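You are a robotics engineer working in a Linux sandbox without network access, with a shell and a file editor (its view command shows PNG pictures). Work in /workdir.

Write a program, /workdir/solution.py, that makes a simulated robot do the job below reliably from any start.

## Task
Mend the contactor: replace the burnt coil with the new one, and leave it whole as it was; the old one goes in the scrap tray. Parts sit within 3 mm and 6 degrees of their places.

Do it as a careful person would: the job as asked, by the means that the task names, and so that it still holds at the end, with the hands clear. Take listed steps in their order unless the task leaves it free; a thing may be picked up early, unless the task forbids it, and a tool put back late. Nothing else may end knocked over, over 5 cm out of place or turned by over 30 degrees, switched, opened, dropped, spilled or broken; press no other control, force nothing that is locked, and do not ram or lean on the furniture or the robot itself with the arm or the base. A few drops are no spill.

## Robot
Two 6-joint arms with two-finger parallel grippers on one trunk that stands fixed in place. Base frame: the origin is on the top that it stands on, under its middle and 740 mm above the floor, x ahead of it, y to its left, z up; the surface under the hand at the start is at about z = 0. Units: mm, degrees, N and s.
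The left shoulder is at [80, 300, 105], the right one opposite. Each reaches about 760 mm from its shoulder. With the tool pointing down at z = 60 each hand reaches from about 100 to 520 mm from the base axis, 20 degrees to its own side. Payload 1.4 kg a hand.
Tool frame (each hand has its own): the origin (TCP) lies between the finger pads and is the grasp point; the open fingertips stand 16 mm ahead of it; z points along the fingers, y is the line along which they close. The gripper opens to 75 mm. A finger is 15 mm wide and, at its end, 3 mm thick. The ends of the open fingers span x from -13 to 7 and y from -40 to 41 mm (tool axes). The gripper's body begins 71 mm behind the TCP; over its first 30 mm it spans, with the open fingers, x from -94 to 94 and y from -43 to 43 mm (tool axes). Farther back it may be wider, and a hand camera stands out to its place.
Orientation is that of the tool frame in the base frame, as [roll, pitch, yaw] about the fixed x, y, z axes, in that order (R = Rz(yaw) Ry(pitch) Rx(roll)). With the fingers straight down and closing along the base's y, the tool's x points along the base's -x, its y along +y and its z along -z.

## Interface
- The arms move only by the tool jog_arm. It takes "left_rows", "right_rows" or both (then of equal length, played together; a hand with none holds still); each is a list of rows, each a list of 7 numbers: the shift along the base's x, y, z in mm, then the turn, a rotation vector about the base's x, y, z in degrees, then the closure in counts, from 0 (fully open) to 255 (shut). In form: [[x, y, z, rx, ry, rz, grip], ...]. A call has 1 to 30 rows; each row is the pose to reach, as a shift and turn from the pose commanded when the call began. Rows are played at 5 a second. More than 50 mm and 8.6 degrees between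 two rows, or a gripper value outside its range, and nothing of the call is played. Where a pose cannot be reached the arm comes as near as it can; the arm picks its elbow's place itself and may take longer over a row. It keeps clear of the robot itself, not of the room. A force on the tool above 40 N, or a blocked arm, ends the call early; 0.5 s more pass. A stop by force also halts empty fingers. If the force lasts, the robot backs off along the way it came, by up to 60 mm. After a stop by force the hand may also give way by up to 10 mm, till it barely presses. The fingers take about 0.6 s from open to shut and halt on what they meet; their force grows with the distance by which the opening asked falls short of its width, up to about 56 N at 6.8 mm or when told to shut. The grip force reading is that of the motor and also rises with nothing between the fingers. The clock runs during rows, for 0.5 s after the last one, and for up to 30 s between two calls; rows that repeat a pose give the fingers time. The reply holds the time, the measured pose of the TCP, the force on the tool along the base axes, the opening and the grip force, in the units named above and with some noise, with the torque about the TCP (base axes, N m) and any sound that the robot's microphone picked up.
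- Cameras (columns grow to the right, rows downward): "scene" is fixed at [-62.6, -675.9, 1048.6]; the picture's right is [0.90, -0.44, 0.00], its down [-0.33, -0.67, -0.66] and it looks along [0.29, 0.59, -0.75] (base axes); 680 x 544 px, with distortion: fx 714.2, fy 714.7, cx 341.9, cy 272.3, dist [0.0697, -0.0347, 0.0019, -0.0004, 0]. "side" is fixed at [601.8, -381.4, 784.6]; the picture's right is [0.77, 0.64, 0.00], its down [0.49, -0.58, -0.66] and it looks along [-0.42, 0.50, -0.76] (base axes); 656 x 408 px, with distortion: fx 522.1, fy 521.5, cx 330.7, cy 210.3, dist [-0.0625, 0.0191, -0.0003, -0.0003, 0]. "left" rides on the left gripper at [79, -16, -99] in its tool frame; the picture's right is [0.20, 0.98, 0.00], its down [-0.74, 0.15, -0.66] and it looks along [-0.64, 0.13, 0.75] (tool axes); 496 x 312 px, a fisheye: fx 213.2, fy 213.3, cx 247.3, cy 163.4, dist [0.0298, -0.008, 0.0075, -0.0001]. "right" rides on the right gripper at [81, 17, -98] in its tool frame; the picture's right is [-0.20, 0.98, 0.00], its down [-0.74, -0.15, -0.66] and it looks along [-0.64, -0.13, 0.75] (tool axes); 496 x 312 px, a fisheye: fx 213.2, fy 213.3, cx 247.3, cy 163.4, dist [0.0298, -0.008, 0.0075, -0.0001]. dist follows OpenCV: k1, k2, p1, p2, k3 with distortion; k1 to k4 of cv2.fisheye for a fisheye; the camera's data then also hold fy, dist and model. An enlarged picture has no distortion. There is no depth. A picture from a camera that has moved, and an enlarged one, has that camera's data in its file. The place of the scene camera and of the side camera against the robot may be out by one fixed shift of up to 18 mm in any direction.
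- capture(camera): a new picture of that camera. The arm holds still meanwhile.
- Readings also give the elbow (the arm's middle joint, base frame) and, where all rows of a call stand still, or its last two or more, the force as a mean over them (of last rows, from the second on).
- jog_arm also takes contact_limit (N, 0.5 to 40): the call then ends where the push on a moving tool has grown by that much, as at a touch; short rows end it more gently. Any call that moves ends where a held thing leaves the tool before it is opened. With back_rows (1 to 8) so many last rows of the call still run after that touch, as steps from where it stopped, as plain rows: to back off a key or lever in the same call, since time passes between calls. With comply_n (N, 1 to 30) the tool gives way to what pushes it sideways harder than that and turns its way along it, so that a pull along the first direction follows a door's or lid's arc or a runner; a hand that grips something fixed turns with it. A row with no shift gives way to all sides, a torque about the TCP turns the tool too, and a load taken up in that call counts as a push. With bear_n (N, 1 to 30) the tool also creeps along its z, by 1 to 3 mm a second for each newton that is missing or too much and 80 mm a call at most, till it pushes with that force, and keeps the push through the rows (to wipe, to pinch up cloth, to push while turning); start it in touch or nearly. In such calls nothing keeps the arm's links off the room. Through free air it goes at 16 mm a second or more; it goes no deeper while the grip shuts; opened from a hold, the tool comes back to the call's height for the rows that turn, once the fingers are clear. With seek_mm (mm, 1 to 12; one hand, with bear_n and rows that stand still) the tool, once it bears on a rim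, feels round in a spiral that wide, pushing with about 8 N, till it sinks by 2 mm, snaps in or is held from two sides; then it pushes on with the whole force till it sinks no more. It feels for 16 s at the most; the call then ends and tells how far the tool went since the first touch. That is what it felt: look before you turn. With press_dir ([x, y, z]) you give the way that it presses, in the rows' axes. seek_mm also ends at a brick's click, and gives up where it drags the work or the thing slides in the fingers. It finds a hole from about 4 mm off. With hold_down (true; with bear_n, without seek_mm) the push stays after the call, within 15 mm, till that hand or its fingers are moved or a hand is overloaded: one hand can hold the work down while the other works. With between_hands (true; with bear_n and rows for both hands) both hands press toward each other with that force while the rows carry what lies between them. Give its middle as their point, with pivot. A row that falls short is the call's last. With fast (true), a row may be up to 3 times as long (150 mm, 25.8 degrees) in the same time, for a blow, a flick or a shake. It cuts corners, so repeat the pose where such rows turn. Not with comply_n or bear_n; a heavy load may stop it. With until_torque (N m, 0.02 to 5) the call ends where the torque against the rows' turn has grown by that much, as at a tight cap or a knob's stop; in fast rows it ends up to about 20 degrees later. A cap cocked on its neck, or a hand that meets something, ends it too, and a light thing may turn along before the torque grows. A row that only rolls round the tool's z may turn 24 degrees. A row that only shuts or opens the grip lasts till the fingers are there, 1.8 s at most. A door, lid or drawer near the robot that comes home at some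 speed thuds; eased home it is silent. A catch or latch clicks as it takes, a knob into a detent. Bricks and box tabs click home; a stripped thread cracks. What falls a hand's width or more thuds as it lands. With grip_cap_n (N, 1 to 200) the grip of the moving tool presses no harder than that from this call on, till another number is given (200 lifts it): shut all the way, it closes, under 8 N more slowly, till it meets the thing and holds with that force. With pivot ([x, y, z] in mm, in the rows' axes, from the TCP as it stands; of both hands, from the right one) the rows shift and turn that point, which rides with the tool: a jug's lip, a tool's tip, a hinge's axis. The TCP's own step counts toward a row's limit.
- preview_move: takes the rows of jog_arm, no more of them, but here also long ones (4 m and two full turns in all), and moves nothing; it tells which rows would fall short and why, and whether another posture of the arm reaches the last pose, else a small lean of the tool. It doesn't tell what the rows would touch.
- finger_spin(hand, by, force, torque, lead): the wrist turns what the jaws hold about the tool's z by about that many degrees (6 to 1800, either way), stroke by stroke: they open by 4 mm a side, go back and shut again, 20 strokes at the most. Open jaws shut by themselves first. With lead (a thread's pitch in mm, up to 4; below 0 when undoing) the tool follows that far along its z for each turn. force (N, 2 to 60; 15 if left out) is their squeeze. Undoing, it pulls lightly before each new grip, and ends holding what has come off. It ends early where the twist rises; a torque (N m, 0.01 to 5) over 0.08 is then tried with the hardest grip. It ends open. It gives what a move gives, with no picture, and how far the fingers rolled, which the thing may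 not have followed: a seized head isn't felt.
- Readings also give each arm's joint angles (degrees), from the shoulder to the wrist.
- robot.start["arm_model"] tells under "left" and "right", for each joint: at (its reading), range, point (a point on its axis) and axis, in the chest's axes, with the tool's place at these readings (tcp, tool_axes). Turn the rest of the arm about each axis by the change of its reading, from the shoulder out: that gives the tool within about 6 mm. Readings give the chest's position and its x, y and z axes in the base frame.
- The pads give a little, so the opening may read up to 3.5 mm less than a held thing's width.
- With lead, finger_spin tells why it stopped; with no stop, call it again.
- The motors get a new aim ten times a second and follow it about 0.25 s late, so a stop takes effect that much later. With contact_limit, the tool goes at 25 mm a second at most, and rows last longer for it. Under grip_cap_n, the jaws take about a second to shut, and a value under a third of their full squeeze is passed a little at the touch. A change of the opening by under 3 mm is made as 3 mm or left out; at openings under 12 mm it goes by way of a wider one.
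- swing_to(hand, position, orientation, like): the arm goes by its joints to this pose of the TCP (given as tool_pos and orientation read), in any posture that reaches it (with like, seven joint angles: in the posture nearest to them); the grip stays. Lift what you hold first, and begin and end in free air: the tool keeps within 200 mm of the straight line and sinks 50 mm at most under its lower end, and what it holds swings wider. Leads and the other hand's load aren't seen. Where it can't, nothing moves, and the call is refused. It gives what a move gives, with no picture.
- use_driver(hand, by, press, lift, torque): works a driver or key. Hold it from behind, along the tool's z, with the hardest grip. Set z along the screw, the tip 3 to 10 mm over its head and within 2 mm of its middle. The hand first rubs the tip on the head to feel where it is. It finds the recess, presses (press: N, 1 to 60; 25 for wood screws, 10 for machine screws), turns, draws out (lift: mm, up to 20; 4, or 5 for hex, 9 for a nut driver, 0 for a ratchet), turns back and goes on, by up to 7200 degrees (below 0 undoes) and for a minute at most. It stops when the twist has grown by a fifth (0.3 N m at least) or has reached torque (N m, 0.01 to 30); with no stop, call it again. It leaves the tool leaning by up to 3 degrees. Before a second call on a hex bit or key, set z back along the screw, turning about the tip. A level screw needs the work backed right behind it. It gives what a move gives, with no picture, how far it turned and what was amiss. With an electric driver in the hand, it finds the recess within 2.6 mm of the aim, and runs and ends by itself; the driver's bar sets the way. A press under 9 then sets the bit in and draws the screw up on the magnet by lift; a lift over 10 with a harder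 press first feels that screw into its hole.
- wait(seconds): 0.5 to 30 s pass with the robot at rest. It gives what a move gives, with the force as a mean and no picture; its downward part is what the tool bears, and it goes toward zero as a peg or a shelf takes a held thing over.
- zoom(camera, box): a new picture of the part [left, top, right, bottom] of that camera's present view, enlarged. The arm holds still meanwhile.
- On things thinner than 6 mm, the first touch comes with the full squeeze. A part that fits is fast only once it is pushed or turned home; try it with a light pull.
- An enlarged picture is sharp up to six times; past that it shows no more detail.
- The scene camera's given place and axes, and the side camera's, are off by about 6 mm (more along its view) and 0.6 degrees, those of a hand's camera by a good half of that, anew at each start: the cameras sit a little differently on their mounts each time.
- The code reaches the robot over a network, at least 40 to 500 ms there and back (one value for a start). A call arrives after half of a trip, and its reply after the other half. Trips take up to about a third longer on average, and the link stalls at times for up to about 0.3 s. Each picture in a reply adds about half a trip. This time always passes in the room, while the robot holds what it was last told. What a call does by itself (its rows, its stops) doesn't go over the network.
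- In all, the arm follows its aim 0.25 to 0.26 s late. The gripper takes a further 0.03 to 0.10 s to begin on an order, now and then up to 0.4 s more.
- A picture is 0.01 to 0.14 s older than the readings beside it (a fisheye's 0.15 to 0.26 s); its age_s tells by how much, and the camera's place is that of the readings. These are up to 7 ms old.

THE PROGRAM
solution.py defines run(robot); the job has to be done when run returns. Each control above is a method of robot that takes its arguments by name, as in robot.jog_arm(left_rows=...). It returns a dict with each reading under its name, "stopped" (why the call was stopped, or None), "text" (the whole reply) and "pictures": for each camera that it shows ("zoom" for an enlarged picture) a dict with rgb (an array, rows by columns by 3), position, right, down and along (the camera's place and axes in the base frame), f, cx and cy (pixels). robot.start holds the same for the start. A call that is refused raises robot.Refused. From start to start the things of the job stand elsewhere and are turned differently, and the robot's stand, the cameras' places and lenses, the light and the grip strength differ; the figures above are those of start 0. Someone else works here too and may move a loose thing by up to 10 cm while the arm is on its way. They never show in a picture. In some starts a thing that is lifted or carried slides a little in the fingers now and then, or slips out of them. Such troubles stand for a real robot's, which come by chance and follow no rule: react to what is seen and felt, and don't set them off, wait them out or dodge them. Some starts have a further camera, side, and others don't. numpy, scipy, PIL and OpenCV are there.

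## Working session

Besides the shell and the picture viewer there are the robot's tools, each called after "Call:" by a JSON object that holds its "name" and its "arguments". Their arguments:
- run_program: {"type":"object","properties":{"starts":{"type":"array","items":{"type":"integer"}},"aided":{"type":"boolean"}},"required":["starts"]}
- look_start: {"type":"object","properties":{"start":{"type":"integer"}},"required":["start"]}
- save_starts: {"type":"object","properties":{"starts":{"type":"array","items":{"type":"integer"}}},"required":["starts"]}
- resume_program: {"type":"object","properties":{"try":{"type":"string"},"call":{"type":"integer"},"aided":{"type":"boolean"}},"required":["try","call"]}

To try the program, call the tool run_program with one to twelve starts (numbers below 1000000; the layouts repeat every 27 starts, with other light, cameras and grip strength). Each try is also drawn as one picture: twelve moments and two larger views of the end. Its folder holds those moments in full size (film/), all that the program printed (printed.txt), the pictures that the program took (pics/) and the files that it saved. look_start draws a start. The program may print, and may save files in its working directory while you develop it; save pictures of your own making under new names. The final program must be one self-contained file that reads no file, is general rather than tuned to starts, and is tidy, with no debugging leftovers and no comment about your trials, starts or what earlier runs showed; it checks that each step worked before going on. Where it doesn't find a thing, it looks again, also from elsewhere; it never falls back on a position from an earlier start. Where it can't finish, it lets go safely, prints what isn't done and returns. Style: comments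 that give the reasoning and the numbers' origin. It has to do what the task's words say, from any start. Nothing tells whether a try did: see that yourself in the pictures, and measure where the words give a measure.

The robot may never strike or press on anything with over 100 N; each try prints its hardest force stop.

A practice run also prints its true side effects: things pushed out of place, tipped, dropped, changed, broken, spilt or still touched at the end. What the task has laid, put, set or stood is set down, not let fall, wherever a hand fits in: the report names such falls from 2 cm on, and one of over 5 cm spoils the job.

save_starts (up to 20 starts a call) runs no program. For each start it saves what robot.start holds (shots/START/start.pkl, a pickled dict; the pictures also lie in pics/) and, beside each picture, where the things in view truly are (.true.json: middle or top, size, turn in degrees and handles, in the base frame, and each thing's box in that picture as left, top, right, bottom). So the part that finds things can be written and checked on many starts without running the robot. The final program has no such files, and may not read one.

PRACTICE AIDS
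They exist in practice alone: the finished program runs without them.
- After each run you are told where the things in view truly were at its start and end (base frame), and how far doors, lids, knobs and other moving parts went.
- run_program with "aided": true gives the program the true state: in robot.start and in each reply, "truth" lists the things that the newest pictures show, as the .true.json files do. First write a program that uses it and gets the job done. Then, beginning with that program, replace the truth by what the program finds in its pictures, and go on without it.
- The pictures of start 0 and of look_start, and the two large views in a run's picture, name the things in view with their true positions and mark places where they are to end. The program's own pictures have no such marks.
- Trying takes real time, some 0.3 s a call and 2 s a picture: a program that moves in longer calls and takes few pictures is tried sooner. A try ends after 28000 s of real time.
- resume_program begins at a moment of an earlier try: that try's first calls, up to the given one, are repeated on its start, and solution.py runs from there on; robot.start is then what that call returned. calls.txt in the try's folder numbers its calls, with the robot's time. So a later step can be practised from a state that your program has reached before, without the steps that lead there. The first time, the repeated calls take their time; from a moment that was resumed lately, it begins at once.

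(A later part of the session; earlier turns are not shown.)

```bash
cd /workdir && cat src/h_job.py
```

```text
# ----------------------------------------------------------------------------------------------
# The job.
# ----------------------------------------------------------------------------------------------

# Lookouts of the left hand (mirrored for the right): position, pitch, yaw. The first three are over 5 cm
# above the contactor and short of the leaflet, wherever those stand. At the last a hand waits, swung aside.
LOOKOUTS = [((220, 300, 165), 0, -25), ((230, 150, 190), 8, -10), ((220, 190, 185), 8, -60),
            ((340, 300, 200), 15, -55), ((210, 360, 165), 0, 35), ((120, 440, 165), 0, 70)]
NARROW = 12  # mm; opened no more than this, the fingers hide least


def gap_between(shape, A, B):
    """How far the corners of a shape at A are from those at B: sideways at its foot, and in height."""
    foot = np.array([(x, y, 0) for x in (shape.low[0], shape.high[0]) for y in (shape.low[1], shape.high[1])])
    gap = apply(A, foot) - apply(B, foot)
    return np.linalg.norm(gap[:, :2], axis=1).max(), gap[:, 2].mean()


class Job:
    def __init__(self, robot):
        self.robot = robot
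        self.hands = [Hand(robot, "left", 1), Hand(robot, "right", -1)]
        self.bench = Bench()
        self.planner = Planner(self.bench, self.hands)
        self.busy = None  # the hand that is away from where it waits
        self.way_up = None  # while that hand is down among things: the height from which it came
        self.fast = False  # whether the cover has been pressed home
        self.shaken = False  # whether the parts in the contactor may have been knocked since they were last seen
        self.failures = 0  # troubles since a part was last put somewhere

    @property
    def load(self):
        return self.busy and self.busy.load

    # -- getting about

    def lookout(self, hand, k):
        (x, y, z), pitch, yaw = LOOKOUTS[k]
        return hand.within_limits(hand.arm.joints(aimed((x, hand.side * y, z), pitch, hand.side * yaw)), 3)

    def travel(self, hand, q):
        """Takes a hand to a posture in free air. Only one hand is out over the work at a time."""
        if self.busy is not hand:
            self.withdraw()
        self.busy = hand
        if np.abs(q - hand.q).max() > 1:
            hand.follow(self.planner.route(hand, q), 32)

    def withdraw(self):
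        if self.busy:
            self.travel(self.busy, self.lookout(self.busy, -1))
        self.busy = None

    def back_out(self, hand):
        if self.way_up is not None:
            hand.rise(self.way_up)
        self.way_up = None

    def get_clear(self, hand):
        """A part can slide down in the fingers, so the hand rises till the part is seen to hang in free air."""
        for _ in range(4):
            lack = self.planner.lacking(hand)
            if not lack:
                return
            hand.rise(hand.tool[2, 3] + lack + 4)
            self.look(hand)
        raise Trouble(f"the {hand.load.name} does not get clear")

    def carry(self, hand, q):
        """Takes the load to a posture. Before the way narrows it is looked at; returns False if it has slid."""
        path, hold = self.planner.route(hand, q), hand.hold
        roomy = np.flatnonzero(np.linalg.norm((hand.tool_at(path) - hand.tool_at(q))[:, :3, 3], axis=1) > 70)
        if len(roomy) > 4:
            hand.follow(path[:roomy[-1] + 1], 14)
            path = path[roomy[-1] + 1:]
            self.look(hand)
            corners = hand.load.shape.hull
            if np.linalg.norm(apply(hold, corners) - apply(hand.hold, corners), axis=1).max() > 6:
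                return False
        hand.follow(path, 14)
        return True

    # -- looking

    def look(self, hand, thing=None, freedom=STANDING, needed=FAIR):
        """One close view: corrects the hand by the base, and measures its load and this thing anew.

        Returns whether the thing is where it should be; if not, it is no longer known.
        """
        bench, load = self.bench, hand.load
        with_base = (thing is None and load is None) or size((hand.tool[:3, 3] - bench.base.middle)[:2]) < 70
        points = [apply(bench.base.T, BASE.hull)] if with_base else []
        points += [apply(thing.T, thing.shape.hull)] if thing else []
        points += [apply(hand.tool @ hand.hold, load.shape.hull)] if load else []
        view = hand.zoom(np.vstack(points))
        if load:
            self.check_load(hand, view)
        if with_base:
            fit = hand.measure(view, BASE, bench.base.T, FIXED, bench.scene(but=bench.base))
            if fit.quality > GOOD:
                hand.believe(fit)
            elif thing is None:
                return False
        if thing:
            fit = hand.measure(view, thing.shape, thing.T, freedom, bench.scene(but=thing))
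            if fit.count < 60 and fit.quality <= FAIR:
                return thing.known  # it is hidden from here, which tells nothing
            thing.known = fit.quality > needed
            if not thing.known:
                return False
            hand.believe(fit)
            # A turn of the spring hardly shows, so its heading is better known from how it was handled.
            thing.T = thing.like(fit.place, thing.T) if thing is bench.spring else fit.place
        return True

    def check_load(self, hand, view):
        """Measures how the part sits in the fingers. It can slide along the pads and turn between them."""
        part, best = hand.load, None
        scene = hand.in_front()[:1] + [(shape, inv(hand.camera) @ T) for shape, T in self.bench.scene()]
        for slide, spread in [(0, (1.5, 0.7, 1.5, 1.5, 2, 1.5))] + [(mm, (6, 1, 6, 3, 10, 3)) for mm in (0, 10, 20)]:
            guess = inv(hand.camera) @ raised(hand.tool @ hand.hold, -slide)
            fit = Fit(view, part.shape, guess, spread, scene, inv(hand.hold) @ shift(*PAD))
            if not slide and fit.count < 60 and fit.quality <= GOOD:
                return  # it is hidden from the camera, which tells nothing
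            on_pads = part.bulk[0].distance(apply(inv(hand.mount @ fit.T), [PAD]))[0] < 8
            if on_pads and fit.quality > GOOD and fit.beats(best):
                best = fit
                if fit.quality > SURE:
                    break
        if best is None:
            raise Trouble(f"the {part.name} is not seen in the fingers")
        hand.hold = hand.mount @ best.T

    def prepare(self):
        """Lifts the hands from where they start, finds each camera's place on its hand and swings them aside."""
        for hand in (hand for hand in self.hands if hand.mount is hand.listed_mount):
            way = line(hand.read, hand.arm.forward(self.lookout(hand, 0)))
            hand.follow(hand.within_limits(hand.arm.joints(way)), 32)
            for k in (0, 4, 5):
                self.travel(hand, self.lookout(hand, k))
                if hand.find_mount():
                    break
            hand.open(NARROW)
            self.withdraw()

    def survey(self):
        """Finds the contactor and the leaflet, and charts the bare mat."""
        bench = self.bench
        fits = sorted(filter(None, map(self.find_contactor, self.hands)), key=lambda found: -found[1].quality)
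        if not fits:
            raise Trouble("the contactor was not found")
        gap = between(fits[0][1].place, fits[-1][1].place)
        if size(gap[:3]) > 120 or size(gap[3:]) > 20:  # more than the hands' errors can make
            fits, gap = fits[:1], np.zeros(6)
        # Each hand errs in its own way. The room's frame is laid halfway, and both hands are tied to it.
        middle = moved(fits[0][1].place, gap / 2)
        bench.base.put_at(shift(*middle[:2, 3], 0) @ spin(0, 0, heading(middle)))
        for hand, fit in fits:
            hand.believe(fit)
            hand.anchor(bench.base.T @ spin(0, 0, -heading(fit.place)) @ shift(*-fit.place[:2, 3], 0))
        for part in (bench.old, bench.spring, bench.carrier, bench.cover):
            part.put_at(bench.seat(part))
        bench.sights.clear()
        self.look_round((0, 1))
        # The robot's own mast stands where the readings put it, which is a little off in the room's frame.
        offsets = [hand.tool_at(q) - hand.arm.forward(q) for hand in self.hands for q in [self.lookout(hand, 1)]]
        bench.stand.T = shift(*np.mean(offsets, axis=0)[:2, 3], 0)
        bench.place_leaflet()

    def find_contactor(self, hand):
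        """Its fault label, 18 x 80 mm of yellow, gives it away; so do the leaflet's drawings, till they are fitted."""
        bench, whole = self.bench, Thing("contactor", WHOLE)
        for k in range(3):
            self.travel(hand, self.lookout(hand, k))
            bench.glance(hand)
            labels = [patch.mean(0) for patch in bench.yellow_patches(8) if 15 < len(patch) < 250]
            for label in sorted(labels, key=size)[:4]:
                fit = bench.recognise(hand, whole, label, 80, bench.lies(whole, label))
                if fit:
                    return hand, fit
        return None

    def go_and_see(self, hand, k):
        """Takes a hand to a lookout, unless something stands there, and corrects it by the base."""
        q = self.lookout(hand, k)
        if min(self.planner.body_room(hand, q[None])[0],
               self.planner.room(apply(hand.tool_at(q), finger_points(NARROW))).min()) < 15:
            return False
        self.travel(hand, q)
        if hand.width > NARROW + 5:
            hand.open(NARROW)
        if hand.faces(self.bench.base.middle):
            self.look(hand)
        return True

    def look_round(self, lookouts):
        """Adds the sights from these lookouts to the chart, and returns its odd patches."""
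        for hand, k in product(self.hands, lookouts):
            if self.go_and_see(hand, k):
                self.bench.glance(hand)
        return self.bench.chart()

    def pick_out(self, hand, thing, centre, reach, thorough=True):
        """Whether the hand, as it stands, finds the thing near this point."""
        lists = self.bench.lies(thing, centre)
        lists = lists if thorough else [next(lists)]
        fit = hand.faces(centre) and self.bench.recognise(hand, thing, centre, reach, lists)
        if fit:
            hand.believe(fit)
            # The shapes look the same after a half turn, so the heading that is nearer to the old one is kept.
            flip = thing.T is not None and thing.shape is not SPRING and abs(heading(inv(fit.place) @ thing.T)) > 90
            thing.put_at(fit.place @ spin(0, 0, 180 * flip))
        return bool(fit)

    def seek(self, thing, centre, reach, views, thorough=True):
        """Looks for the thing near a point from so many of the lookouts that see it best."""
        def hindrance(choice):
            """How far off and how slanting the sight is; being hidden counts as a metre more."""
            hand, k = choice
            room = inv(hand.tool_at(self.lookout(hand, k)) @ hand.mount)
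            X = apply(room, box_about(centre, 25, 30))
            depth = np.maximum(X[:, 2], 1)
            scene = [(finger_shape(NARROW), inv(hand.mount))] + [(shape, room @ T) for shape, T in self.bench.scene()]
            hidden = ~hand.lens.shows(X) | (trace(scene, X / depth[:, None])[0] < depth - 40)
            return np.mean((X ** 2).sum(1) / depth + 1000 * hidden)
        for hand, k in sorted(product(self.hands, range(len(LOOKOUTS) - 1)), key=hindrance):
            if views and self.go_and_see(hand, k):
                if self.pick_out(hand, thing, centre, reach, thorough):
                    return True
                views -= 1
        return False

    def find(self, thing):
        """Looks for a thing where it was last, then wherever the chart has an odd patch, from ever more lookouts."""
        bench = self.bench
        if thing.T is not None:
            centre = thing.middle * (1, 1, 0)
            if self.busy and self.pick_out(self.busy, thing, centre, 75) or self.seek(thing, centre, 110, views=1):
                return
            bench.sights.clear()
        for lookouts, views in (((), 1) if bench.sights else ((0, 1), 1)), ((2, 3, 4), 2):
            centres = self.look_round(lookouts)
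            if thing.T is not None:
                centres += [other.middle * (1, 1, 0) for other in (bench.base, bench.tray) if other.known]
            centres.sort(key=lambda centre: size(centre - (bench.base if thing.T is None else thing).middle))
            # What has not been handled yet stands upright; the rest may have fallen over.
            modes = (False,) if thing.T is None else (False, True)
            if any(self.seek(thing, centre, 55, views, thorough) for thorough in modes for centre in centres):
                bench.chart()
                return
        bench.sights.clear()
        raise Trouble(f"the {thing.name} was not found")

    # -- taking and putting

    def is_in(self, part, place):
        """Whether the part, as last seen, is in this place."""
        bench = self.bench
        if not part.known or place == "tray" and bench.tray.T is None:
            return False
        if place == "seat":
            gap = between(part.like(bench.seat(part), part.T), part.T)
            return size(gap[:2]) < 2.6 and abs(gap[2]) < 1.6 and size(gap[3:]) < 4.5  # 3 mm and 6 degrees are asked
        if place == "tray":
            x, y, _ = apply(inv(bench.tray.T), part.middle)
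            return abs(x) < 50 and abs(y) < 35 and part.heights.min() < TRAY_FLOOR + 5
        return part.heights.min() < 7 and bench.base.distance(apply(part.T, part.skin)).min() > 0

    def steer(self, hand, part, now, goal, tolerance):
        """Looks and corrects till now() is within tolerance of goal(); both are poses of this part.

        The joints stick and slip by some tenths of a millimetre, so this is a matter of trying till it fits.
        """
        for attempt in range(12):
            if not self.look(hand, None if hand.load else part, SEATED):
                raise Trouble("the work is not seen")
            sideways, height = gap_between(part.shape, now(), goal())
            if sideways < tolerance * (1 + attempt / 8) and -1 - attempt / 8 < height < 1 + tolerance:
                return
            hand.nudge(goal() @ inv(now()) @ hand.tool, now()[:3, 3])
        raise Trouble("the hand does not settle")

    def take(self, part, place):
        """Grips the part and lifts it into free air. Returns early where it has been moved meanwhile."""
        hand, grasp, width, column = self.planner.taking(part, place)
        planned, freedom = part.T, STANDING if self.is_in(part, "table") else SEATED
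        self.shaken |= freedom is SEATED and not self.is_in(part, "seat")
        self.travel(hand, hand.joints_for(raised(planned @ grasp, column.empty)))
        hand.open(column.opening)

        def target():
            """The grasp keeps the planned heading, which matters where the part is round."""
            return part.like(part.T, planned)
        if not self.look(hand, part, freedom):
            return
        if part is self.bench.cover:
            part.T = part.T @ self.bench.cover_turn(hand, part.T)
        if gap_between(part.shape, planned, target())[0] > 8:
            return
        hand.straight(raised(target() @ grasp, column.empty))
        self.way_up = hand.tool[2, 3]
        if size(hand.straight(raised(target() @ grasp, 2))[:3]) > 10:
            raise Trouble(f"the fingers met something beside the {part.name}")
        self.steer(hand, part, lambda: hand.tool @ inv(grasp), target, 1.3)
        hand.shut(part.force)
        if abs(hand.width - width) > 4:
            raise Trouble(f"the fingers did not close on the {part.name}")
        hand.load, hand.hold, start = part, inv(hand.tool) @ part.T, hand.tool
        part.put_at(None, known=False)
        self.way_up, self.fast = start[2, 3] + column.loaded, False
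        hand.straight(raised(start, 7), pace=4, free=False)
        for force in range(6, 36, 3):  # a tight part needs up to 25 N; the arm stops itself at 40
            if hand.tool[2, 3] > start[2, 3] + 3.5:
                break
            if hand.bear(force * UP) or force == 33:
                raise Trouble(f"the {part.name} does not come free")
        hand.straight(raised(start, column.loaded), pace=6, free=False)
        self.way_up = None
        self.look(hand)

    def put(self, hand, place):
        """Takes the load to this place, or to a stop on the way, and leaves it there, unless the place has changed."""
        part, bench = hand.load, self.bench
        self.get_clear(hand)
        place, goal, column = self.planner.leaving(hand, place)
        if not self.carry(hand, hand.joints_for(raised(goal, column.loaded) @ inv(hand.hold))):
            return
        if place == "tray":
            planned = bench.tray.T
            if not (self.look(hand, bench.tray) or self.pick_out(hand, bench.tray, planned[:3, 3], 110)):
                bench.strike_out(planned[:3, 3], 190)  # someone may have moved it by 100 mm
                return
            if gap_between(TRAY, planned, bench.tray.T)[0] > 12:
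                return
            goal = bench.tray.T @ inv(planned) @ goal
        elif place == "table":
            self.look(hand)
            if not bench.still_bare(hand, apply(goal, part.shape.middle), part.radius + 10):
                bench.strike_out(apply(goal, part.shape.middle), part.radius)
                return
        self.way_up = (raised(goal, column.loaded) @ inv(hand.hold))[2, 3]
        if place != "seat":
            self.set_down(hand, goal)
        elif not self.insert(hand, goal, column.loaded):
            return
        self.release(hand, column.opening, column.empty)
        self.look(hand, part, SEATED, SURE if part is bench.spring else FAIR)
        self.failures = 0
        if place != "table":
            self.planner.mishaps.clear()

    def release(self, hand, opening, rise):
        hand.load.put_at(hand.tool @ hand.hold, known=False)
        self.way_up = hand.tool[2, 3] + rise
        hand.open(opening)
        self.back_out(hand)

    def set_down(self, hand, goal):
        """Away from the contactor the table's height is known to about 5 mm, so the last stretch goes by touch."""
        hand.straight(raised(goal, 8) @ inv(hand.hold))
        if not hand.lower(25) or (hand.tool @ hand.hold)[2, 3] > goal[2, 3] + 12:
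            self.bench.strike_out(goal[:3, 3], hand.load.radius)
            raise Trouble(f"the {hand.load.name} does not get down to the table")

    def insert(self, hand, seat, top):
        """Lines the part up just over its guides and lets it down. Returns False if what is under it is amiss."""
        part, bench = hand.load, self.bench

        def now():
            return hand.tool @ hand.hold

        def height():
            return now()[2, 3] - seat[2, 3]
        self.steer(hand, part, now, lambda: raised(part.like(seat, now()), min(height(), top)), 3)
        under = bench.parts[bench.parts.index(part) - 1]
        if self.shaken and under is not bench.old:
            self.shaken = False
            if not (self.look(hand, under, SEATED) and self.is_in(under, "seat")):
                self.way_up = None
                return False
        if part is bench.spring:
            self.tip_in(hand, seat)
            return True
        for attempt in range(4):
            # Each new attempt aims 1 mm aside, in case the pictures mislead.
            goal = shift(*min(attempt, 1) * apply(spin(0, 0, 120 * attempt), (1, 0, 0))) @ seat
            self.steer(hand, part, now, lambda: raised(part.like(goal, now()), part.entry + 2.5), 0.7)
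            if hand.lower(height() - part.entry + 3.5):
                hand.feel_round()
            if 8 < height() < part.entry - 1.5:
                hand.straight(raised(part.like(seat, now()), 3) @ inv(hand.hold), pace=5, free=False)
            hand.lower(height() + 3)
            self.look(hand)
            if part is bench.cover and height() < 8:
                self.press(hand)
                return True
            if height() < 3:
                return True
        self.shaken = True
        raise Trouble(f"the {part.name} stops short of its seat")

    def tip_in(self, hand, seat):
        """The spring has under a millimetre of play in the coil's ring, and neither is chamfered.

        So it is tilted by 9 degrees, which puts its far edge 4.5 mm under its near one. That edge is dipped in
        2.5 mm short of its place and pushed with 3 N against the ring, which centres it. There it is righted.
        """
        part = hand.load
        across = level(hand.tool[:3, 1]) * (1 if hand.slack(hand.q) > 10 else -1)  # or the other way, for the wrist
        away = np.cross(across, UP)
        to_edge = part.shape.high[0] * away
        tilted = turned(part.like(seat, hand.tool @ hand.hold), seat[:3, 3] + to_edge, 9 * across)
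        over = shift(*(part.entry + 1.5) * UP - 2.5 * away) @ tilted
        self.steer(hand, part, lambda: hand.tool @ hand.hold, lambda: over, 0.9)
        hand.lower(3, push=4)
        hand.bear(3 * away - UP)
        T = hand.tool @ hand.hold
        path = [turned(hand.tool, T[:3, 3] + to_edge, -tilt * across) for tilt in np.linspace(0, lean(T), 6)[1:]]
        hand.follow(hand.joints_for(np.array(path)) + hand.leads(3 * away - 3 * UP), pace=4, free=False)
        hand.relax()

    def press(self, hand):
        """Pushes till the cover snaps on, which takes 25 N at most."""
        for force in range(10, 35, 4):
            stop = hand.bear(-force * UP)
            snapped = "snap" in hand.reply["text"]
            if stop or snapped:
                break
        hand.relax()
        if not snapped:
            # The microphone may have missed it. A pull of 4 N is too little to open it again.
            start = hand.tool[2, 3]
            hand.bear(4 * UP)
            hand.relax()
            if hand.tool[2, 3] > start + 2.5:
                raise Trouble("the cover has not snapped on")
        self.fast = True

    def unload(self):
        """The last resort with a load that can be brought nowhere: it is lowered onto whatever is under it."""
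        if self.load:
            hand = self.busy
            for _ in range(25):
                if hand.straight(raised(hand.tool, -12), pace=5, free=False)[2] < -9:
                    break
            hand.relax()
            self.release(hand, hand.width + 13, 2 * hand.load.radius)

    def recover(self):
        """After a trouble: backs out the way the hand came, and finds out whether it still has its load."""
        hand, part = self.busy, self.load
        if hand is None:
            return
        hand.friction = FRICTION  # what was learned while something was in the way is wrong
        hand.relax()
        if part and hand.width < NARROW:
            # It has fallen, so it is now somewhere under the fingertips.
            part.put_at(hand.tool @ hand.hold, known=False)
            part.T = raised(part.T, -min(part.heights.min(), part.heights.max() - hand.tool[2, 3] + 30))
            hand.open(NARROW)
            self.way_up, self.shaken = max(hand.tool[2, 3] + 20, self.way_up or 0, 120), True
        elif not part and hand.grip == 255:
            hand.open(max(hand.width, 30) + 13)
        self.back_out(hand)
        if self.failures > 4:
            self.unload()

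    # -- the order of the work

    def remaining(self):
        """The steps still to do, as (part, place), in the leaflet's order."""
        bench = self.bench
        steps = [(bench.old, "tray")] + [(part, "seat") for part in bench.parts[1:]]
        while steps and self.is_in(*steps[0]) and (steps[0][0] is not bench.cover or self.fast):
            steps.pop(0)
        return steps

    def advance(self):
        """Does the one thing that the state of the bench calls for. Returns whether the job is done."""
        bench = self.bench
        if not bench.leaflet.known:
            self.prepare()
            self.survey()
        lost = [thing for thing in [bench.tray, *bench.parts] if not thing.known and thing is not self.load]
        if lost:
            self.put(self.busy, "table") if self.load else self.find(lost[0])
            return False
        steps = self.remaining()
        if not steps:
            self.withdraw()
            return True
        # Whatever is on the contactor out of its turn goes to the table first, from the top down.
        top = max((part for part, _ in steps if part.known and not self.is_in(part, "table")),
                  key=lambda part: part.heights.max(), default=steps[0][0])
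        part, place = steps[0] if top is steps[0][0] else (top, "table")
        if self.load:
            self.put(self.busy, place if self.load is part and self.failures < 2 else "table")
        else:
            self.take(part, place)
        return False

    def run(self):
        """Eight takes and eight puts do the job; the other rounds are for mishaps."""
        troubles, trouble = (Trouble, self.robot.Refused, np.linalg.LinAlgError), None
        for _ in range(80):
            try:
                if trouble:
                    self.recover()
                trouble = None
                if self.advance():
                    print("The contactor is mended, and the burnt coil is in the scrap tray.")
                    return
            except troubles as error:
                trouble, self.failures = error, self.failures + 1
                self.planner.mishaps.append((self.busy or self.hands[0]).tool)
                if self.failures > 8:
                    break
        for step in (self.recover, self.unload, self.withdraw):
            try:
                step()
            except troubles as error:
                print(f"Could not clear the hands away: {error}")
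        left = ", ".join(f"{part.name} into its {place}" for part, place in self.remaining())
        print(f"Giving up ({trouble or 'too many mishaps'}). Not done: {left or 'clearing the hands away'}.")


def run(robot):
    Job(robot).run()
```

```bash
cd /workdir && awk -F'[][]' '$2>=285 && $2<=420' runs/032_start61/log.txt | cut -c1-200 | head -150
```

```text
[285]     fit CARRIER q=0.90 n=363 f=428 d=[ 0.  -0.1  0.  -0.2 -0.1 -0.1]
[285]     fit BASE q=0.97 n=937 f=428 d=[-0.4 -0.2  0.1 -0.   0.  -0. ]
[285]     gap 1.17 0.00
[285] > steer left carrier    t=511.0
[286]     fit CARRIER q=0.91 n=363 f=429 d=[ 0.   0.2 -0.   0.2 -0.1  0.2]
[286]     fit BASE q=0.96 n=957 f=429 d=[ 0. -0.  0. -0.  0. -0.]
[286]     gap 1.45 10.50
[287]   straight l to [352.1  34.5 108.7] short [ 0.2 -0.5 -0.1 -0.3  0.   0.1] F [ 0.1  1.  -2.1] w 39.5
[291]   nudge z 108.7 short [-0.3  0.  -0.3 -0.2  0.  -0.1] F [ 0.3 -0.9 -1.2] fr [-0.8 -0.9  0.3  0.1]
[292]     fit CARRIER q=0.91 n=363 f=426 d=[-0.2 -0.1  0.1 -0.2  0.2 -0.1]
[292]     fit BASE q=0.97 n=959 f=426 d=[ 0.1 -0.1  0.1  0.  -0.  -0.1]
[292]     gap 0.49 0.48
[296]   lower 6.5 held=False z 59.9 F [-1.9  2.8 -3.8]
[303]   lower 8.9 held=True z 54.0 F [-1.4  2.  -2.2]
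[304]     fit CARRIER q=0.91 n=342 f=426 d=[ 0.3  0.  -0.1  0.  -0.2 -0. ]
[304]     fit BASE q=0.99 n=906 f=426 d=[-0.   0.2 -0.4  0.   0.   0.1]
[306]   rise to 132.9 got 134.5 slack 13.8
[307]     fit BASE q=0.83 n=1122 f=536 d=[-0.   0.2  0.1 -0.   0.   0. ]
[307]     fit CARRIER q=0.25 n=321 f=536 d=[-1.6 -3.7  0.4 -2.2 -0.2  2.9]
[307] > find carrier t=536.0
[307] > pick_out left carrier   t=536.0
[308]     fit CARRIER q=0.40 n=332 f=289 d=[ 0.1  4.3 -1.2  0.7  0.3  2.8]
[308]     fit CARRIER q=0.39 n=332 f=289 d=[-0.3  4.3 -4.8  0.8  0.6  2.9]
[308]     fit CARRIER q=0.33 n=383 f=289 d=[-0.7  4.2 -3.2  0.3 -0.2  2.4]
[308]     fit CARRIER q=0.27 n=354 f=289 d=[-1.3  4.2  1.3 -0.   0.2  3.4]
[308]     fit CARRIER q=0.26 n=345 f=289 d=[-1.   4.8 -1.2  0.6 -1.3  4.4]
[308]     fit CARRIER q=0.31 n=193 f=289 d=[  4.3   2.1   0.7   0.   -0.1 -20.4]
[308]     fit CARRIER q=0.31 n=193 f=289 d=[ -4.3  -2.1   0.7  -0.    0.1 -20.4]
[308]     fit CARRIER q=0.43 n=172 f=289 d=[ 4.3  0.6  2.2 -0.2 -0.4  5.1]
[308]     fit CARRIER q=0.43 n=172 f=289 d=[-4.3 -0.6  2.2  0.2  0.4  5.1]
[308]     fit CARRIER q=0.93 n=414 f=289 d=[ 1.  -5.  -2.6 -8.8 -1.8 -0.7]
[308]     fit CARRIER q=0.93 n=414 f=289 d=[  9.6  -2.3 -22.2  -8.8  -1.8  -0.7]
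[308]     fit CARRIER q=0.93 n=413 f=289 d=[-2.8 -6.5 15.5 -8.8 -1.8 -0.7]
[308]     fit CARRIER q=0.93 n=416 f=289 d=[ 26.6  -3.3  -8.9  -8.5 -21.6  -1.5]
[308]     fit CARRIER q=0.94 n=412 f=289 d=[ -1.   -5.   19.   11.2 -21.2  -4.8]
[308]     fit CARRIER q=0.94 n=413 f=289 d=[ 10.4  -6.8   6.7  -8.5 -21.7  -1.6]
[308]     fit CARRIER q=0.29 n=361 f=289 d=[13.5 -9.2 -0.8  4.1 -6.2  0.4]
[308]     fit CARRIER q=0.44 n=352 f=289 d=[-1.2 -0.1 -8.   0.2  3.6 -2.4]
[309]     fit CARRIER q=0.90 n=390 f=628 d=[-0.4 -0.5  0.9 -0.5  0.5  0.1]
[309]     fit CARRIER q=0.90 n=390 f=628 d=[-0.  -0.1  0.1 -0.   0.   0. ]
[309]   in seat new coil True [-0.1 -0.4  0.3 -0.3  0.4  0.3]
[309]   in seat spring True [ 1.6 -0.7  0.  -0.6  0.  -0. ]
[309]   in seat carrier False [  4.3  -1.8   1.9  -7.3 -19.2  -1.9]
[309] > take carrier seat t=536.0
[309]   taking left q=[ 50.   5. 111.  32. 113.  41.] grasp=[ -5.   0.  36.   0. -15.   0.] w=40 (45, 35, 60)
[309]   route left n=23 top=135
[312]     fit BASE q=0.98 n=726 f=410 d=[ 0.1 -0.1  1.2 -0.  -0.   0.2]
[312]     fit CARRIER q=0.91 n=397 f=410 d=[ 0.5 -0.2 -0.1  0.2 -0.2 -0.4]
[312]     gap 0.71 -0.10
[313]   straight l to [344.9  37.1 132.7] short [-0.1  1.5 -0.8  0.2  0.1  0.2] F [ 0.2 -2.   1. ] w 59.5
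[314]   straight l to [344.9  37.1  89.7] short [-0.7 -0.3 -1.8  0.1  0.2 -0. ] F [-0.9  2.3 -0.8] w 59.5
[314] > steer left carrier    t=549.2
[315]     fit BASE q=0.98 n=801 f=346 d=[-1.3 -1.   0.2 -0.   0.  -0.1]
[315]     fit CARRIER q=0.92 n=323 f=346 d=[ 0.2  0.8  0.2  1.1 -0.   0.6]
[315]     gap 0.80 3.99
[316]   nudge z 87.9 short [-0.9 -0.6 -0.8  0.8 -0.1  0.4] F [ 1.3 -1.1  0.3] fr [-0.8 -0.9  0.4  0.4]
[317]     fit BASE q=0.98 n=804 f=343 d=[ 0.6 -0.1  0.1 -0.  -0.1  0. ]
[317]     fit CARRIER q=0.91 n=325 f=343 d=[-0.   0.1 -0.   0.1  0.   0.1]
[317]     gap 0.70 0.68
[318]   shut w 39.5
[319]   straight l to [346.   37.6  95.5] short [ 1.7 -0.7  3.2 -0.2 -0.6  0.2] F [-0.6  0.6 -2.3] w 39.5
[320]   straight l to [346.   37.6 123.5] short [ 2.3 -2.6  3.1 -0.7 -0.9 -0.1] F [-1.3  2.  -3. ] w 39.5
[321]     fit CARRIER q=0.91 n=365 f=398 d=[ 0.9 -0.4 -0.5 -1.  -0.1 -0.3]
[321]     fit BASE q=0.95 n=734 f=398 d=[ 0.3  0.4  0.1  0.  -0.   0. ]
[321]   in seat new coil True [-0.1 -0.4  0.3 -0.3  0.4  0.3]
[321]   in seat spring True [ 1.6 -0.7  0.  -0.6  0.  -0. ]
[321] > put left seat t=558.3
[321]   lacking 0
[321]   leaving seat [357.  34.  54.   0.   0.  -0.] q=[ 46.  23.  83.  61. 103.  42.] hold=[ -5.2   0.1  36.6   0.  -14.7   0.2]
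[321]   route left n=19 top=136
[322]   carry True
[322] > insert left   t=561.7
[322] > steer left carrier    t=561.7
[323]     fit CARRIER q=0.93 n=364 f=424 d=[ 0.   0.2 -0.   0.2 -0.   0.1]
[323]     fit BASE q=0.96 n=965 f=424 d=[ 0.   0.5 -0.9  0.   0.  -0.1]
[323]     gap 1.89 0.00
[324]     fit CARRIER q=0.95 n=364 f=424 d=[ 0.  -0.1 -0.  -0.1  0.  -0. ]
[324]     fit BASE q=0.90 n=1014 f=424 d=[ 0.3  0.2 -0.1 -0.   0.   0.1]
[324]     fit SPRING q=0.76 n=146 f=424 d=[ 2.  -1.9  0.2 -3.1 -2.5  0.4]
[324]   in seat spring False [ 3.6 -2.7  0.2 -3.6 -2.5  0. ]
[324]   in seat new coil True [-0.1 -0.4  0.3 -0.3  0.4  0.3]
[324] > put left table t=561.7
[324]   lacking 0
[324]   leaving table [166. -68.   0.  -0.  -0. -90.] q=[ 77.  23.  95.  45.  89. -15.] hold=[ -5.2   0.1  36.7  -0.1 -14.7   0.1]
[324]   route left n=63 top=132
[327]     fit CARRIER q=0.75 n=364 f=549 d=[-0.2 -0.2  0.2 -0.4  0.1  0. ]
[328]   carry True
[329]     fit CARRIER q=0.89 n=364 f=548 d=[ 0.1  0.2 -0.1  0.3 -0.1 -0.1]
[330] > set_down left  t=575.9
[331]   straight l to [166.  -62.8  44.6] short [ 0.1 -0.7 -0.4 -0.3  0.   0. ] F [-0.4  1.6 -1.2] w 39.5
[338]   lower 25.0 held=True z 0.9 F [-1.   2.5 -2. ]
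[340]   rise to 82.6 got 87.0 slack 31.5
[341]     fit CARRIER q=0.86 n=345 f=643 d=[ 1.9 -0.7 -1.   0.1 -1.8  0.3]
[341]   in seat new coil True [-0.1 -0.4  0.3 -0.3  0.4  0.3]
[341]   in seat spring False [ 3.6 -2.7  0.2 -3.6 -2.5  0. ]
[341] > take spring seat t=589.7
[341]   taking left q=[44. 23. 87. 53. 94. 12.] grasp=[ -4.   2.  22.  -3. -10. -30.] w=30 (30, 25, 50)
[341]   route left n=24 top=102
[344]     fit BASE q=0.90 n=1242 f=501 d=[-0.4  1.4  0.3  0.1  0.1  0. ]
[344]     fit SPRING q=0.47 n=467 f=501 d=[ 3.   0.4 -0.2 -2.2 -2.3  0.3]
[344] > find spring t=596.6
[344] > pick_out left spring   t=596.6
[345]     fit SPRING q=0.57 n=528 f=344 d=[ 4.4 -0.3  2.3 -0.8 -1.6  0.5]
[345]     fit SPRING q=0.65 n=537 f=344 d=[ 5.2 -1.9  0.9 -2.7 -2.7 -0.6]
[346]     fit SPRING q=0.56 n=545 f=614 d=[ 3.7 -0.5 -1.8  2.1 -2.1 -0.7]
[346]     fit SPRING q=0.55 n=542 f=614 d=[ 1.5 -0.1 -0.7  0.5 -0.6 -1. ]
[346]     fit SPRING q=0.73 n=320 f=344 d=[-1.8 -0.4 -0.1  0.2  2.4 -3.6]
[346]     fit SPRING q=0.90 n=257 f=344 d=[ -4.6   5.5   3.3 -12.  -16.    1.6]
[346]     fit SPRING q=0.74 n=320 f=344 d=[-2.3 -0.4  0.3 -3.9  4.3 -7. ]
[346]     fit SPRING q=0.38 n=579 f=344 d=[  7.7  -4.4 -10.9  -7.7  -3.2  -0.3]
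[346]     fit SPRING q=0.66 n=317 f=344 d=[  2.5   3.6   1.1   8.9 -14.3  -6.9]
[346]     fit SPRING q=0.73 n=323 f=344 d=[  7.4  -1.  -12.2  -2.8 -15.4  -5.7]
[346]     fit SPRING q=0.66 n=324 f=344 d=[ -3.4   4.4   1.2  16.  -15.   -4.1]
[346]     fit SPRING q=0.52 n=337 f=344 d=[ -1.7   3.9 -10.   -7.4 -16.2   3.4]
[347]     fit SPRING q=0.80 n=291 f=627 d=[-0.2 -0.  -0.3 -0.4  0.4  3.6]
[347]     fit SPRING q=0.80 n=288 f=627 d=[-0.1  0.1  0.1  0.   0.1  3.3]
[347]     fit SPRING q=0.24 n=303 f=344 d=[ 9.3 -1.5 15.3  4.3 12.4 -6.2]
[347]     fit SPRING q=0.35 n=378 f=344 d=[  2.1   6.1 -12.   19.2  -3.2  -1.1]
[347]     fit SPRING q=0.33 n=334 f=344 d=[-12.1  -3.8 -16.8  11.2   4.2  -1.7]
[347]     fit SPRING q=0.33 n=318 f=344 d=[-10.2   8.1  -9.    8.9   9.4   2.6]
[347]     fit SPRING q=0.34 n=366 f=344 d=[-6.1 -4.7 -9.3  4.6 11.8 -0.4]
[347]     fit SPRING q=0.21 n=309 f=344 d=[ -4.2  12.1  13.6 -10.   -4.6   1.5]
[347]     fit SPRING q=0.28 n=396 f=344 d=[  8.7 -10.6  17.9  -7.6   7.9   4.1]
[347]     fit SPRING q=0.30 n=349 f=344 d=[  1.    0.4 -13.   15.5  -5.7   2.3]
[347]     fit SPRING q=0.74 n=383 f=344 d=[ 17.4   1.2  -6.3  -0.1 -21.   -1.2]
[347]     fit SPRING q=0.78 n=421 f=344 d=[-10.1  -0.5   6.5  14.3 -14.9  -0.6]
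[347]     fit SPRING q=0.85 n=380 f=344 d=[ -6.    6.9   7.  -20.3  -7.3   0.1]
[347]     fit SPRING q=0.28 n=552 f=344 d=[ -1.1  -8.2 -15.6  -3.6   0.1   1. ]
[347]     fit SPRING q=0.23 n=536 f=344 d=[ 12.9  -6.9   7.7 -12.4  -7.5  -2.2]
[347]     fit SPRING q=0.68 n=538 f=344 d=[ 4.8 -6.  -2.8 -8.6 13.1  1. ]
[347]     fit SPRING q=0.66 n=545 f=344 d=[ -2.5  -2.1 -12.9   4.3   2.5   5.5]
[347]     fit SPRING q=0.85 n=332 f=344 d=[-15.4  -1.9  -3.6  -3.   34.    2.4]
[348]     fit SPRING q=0.69 n=307 f=595 d=[  2.   -2.7  -1.7 -12.   -6.2  -0.1]
[348]     fit SPRING q=0.65 n=342 f=595 d=[ 1.4 -0.5  1.9 -2.6 -6.3 -1.5]
[348]   in seat new coil True [-0.1 -0.4  0.3 -0.3  0.4  0.3]
[348]   in seat spring False [  7.7  -7.8   3.7 -18.4 -15.7  -0. ]
[348] > take spring seat t=596.6
[348]   taking left q=[ 49.   9. 110.  29. 111.  31.] grasp=[ -4.   4.  22.  -4.  -9. -45.] w=30 (30, 20, 50)
[348]   route left n=16 top=102
[351]     fit BASE q=0.95 n=934 f=314 d=[ 0.4 -0.8  0.7 -0.1 -0.1  0.1]
[351]     fit SPRING q=0.82 n=492 f=314 d=[-1.3  0.7  1.8  1.1  2.7 -1.6]
[351]     gap 2.42 -1.02
[352]   straight l to [353.3  35.8 101.5] short [-3.   3.8 -5.3  0.7  0.7 -0. ] F [ 1.1 -1.4  0.7] w 49.7
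[353]   straight l to [353.3  35.8  73.5] short [ 0.1  0.4 -0.3  0.2 -0.1  0. ] F [-0.2  0.  -0.3] w 49.7
[353] > steer left spring    t=612.3
[354]     fit BASE q=0.95 n=991 f=298 d=[-0.4 -0.   0.2  0.   0.  -0. ]
[354]     fit SPRING q=0.85 n=552 f=298 d=[-1.4  0.8  1.1 -1.6 -0.8 -1.1]
[354]     gap 1.47 1.89
[357]   nudge z 71.7 short [-1.  -0.  -1.5 -0.8 -2.  -0.2] F [ 0.4 -0.7  0.4] fr [-0.8 -1.   0.5  0.5]
[358]     fit BASE q=0.96 n=1007 f=303 d=[-0.5 -0.4 -0.2  0.   0.  -0.1]
```

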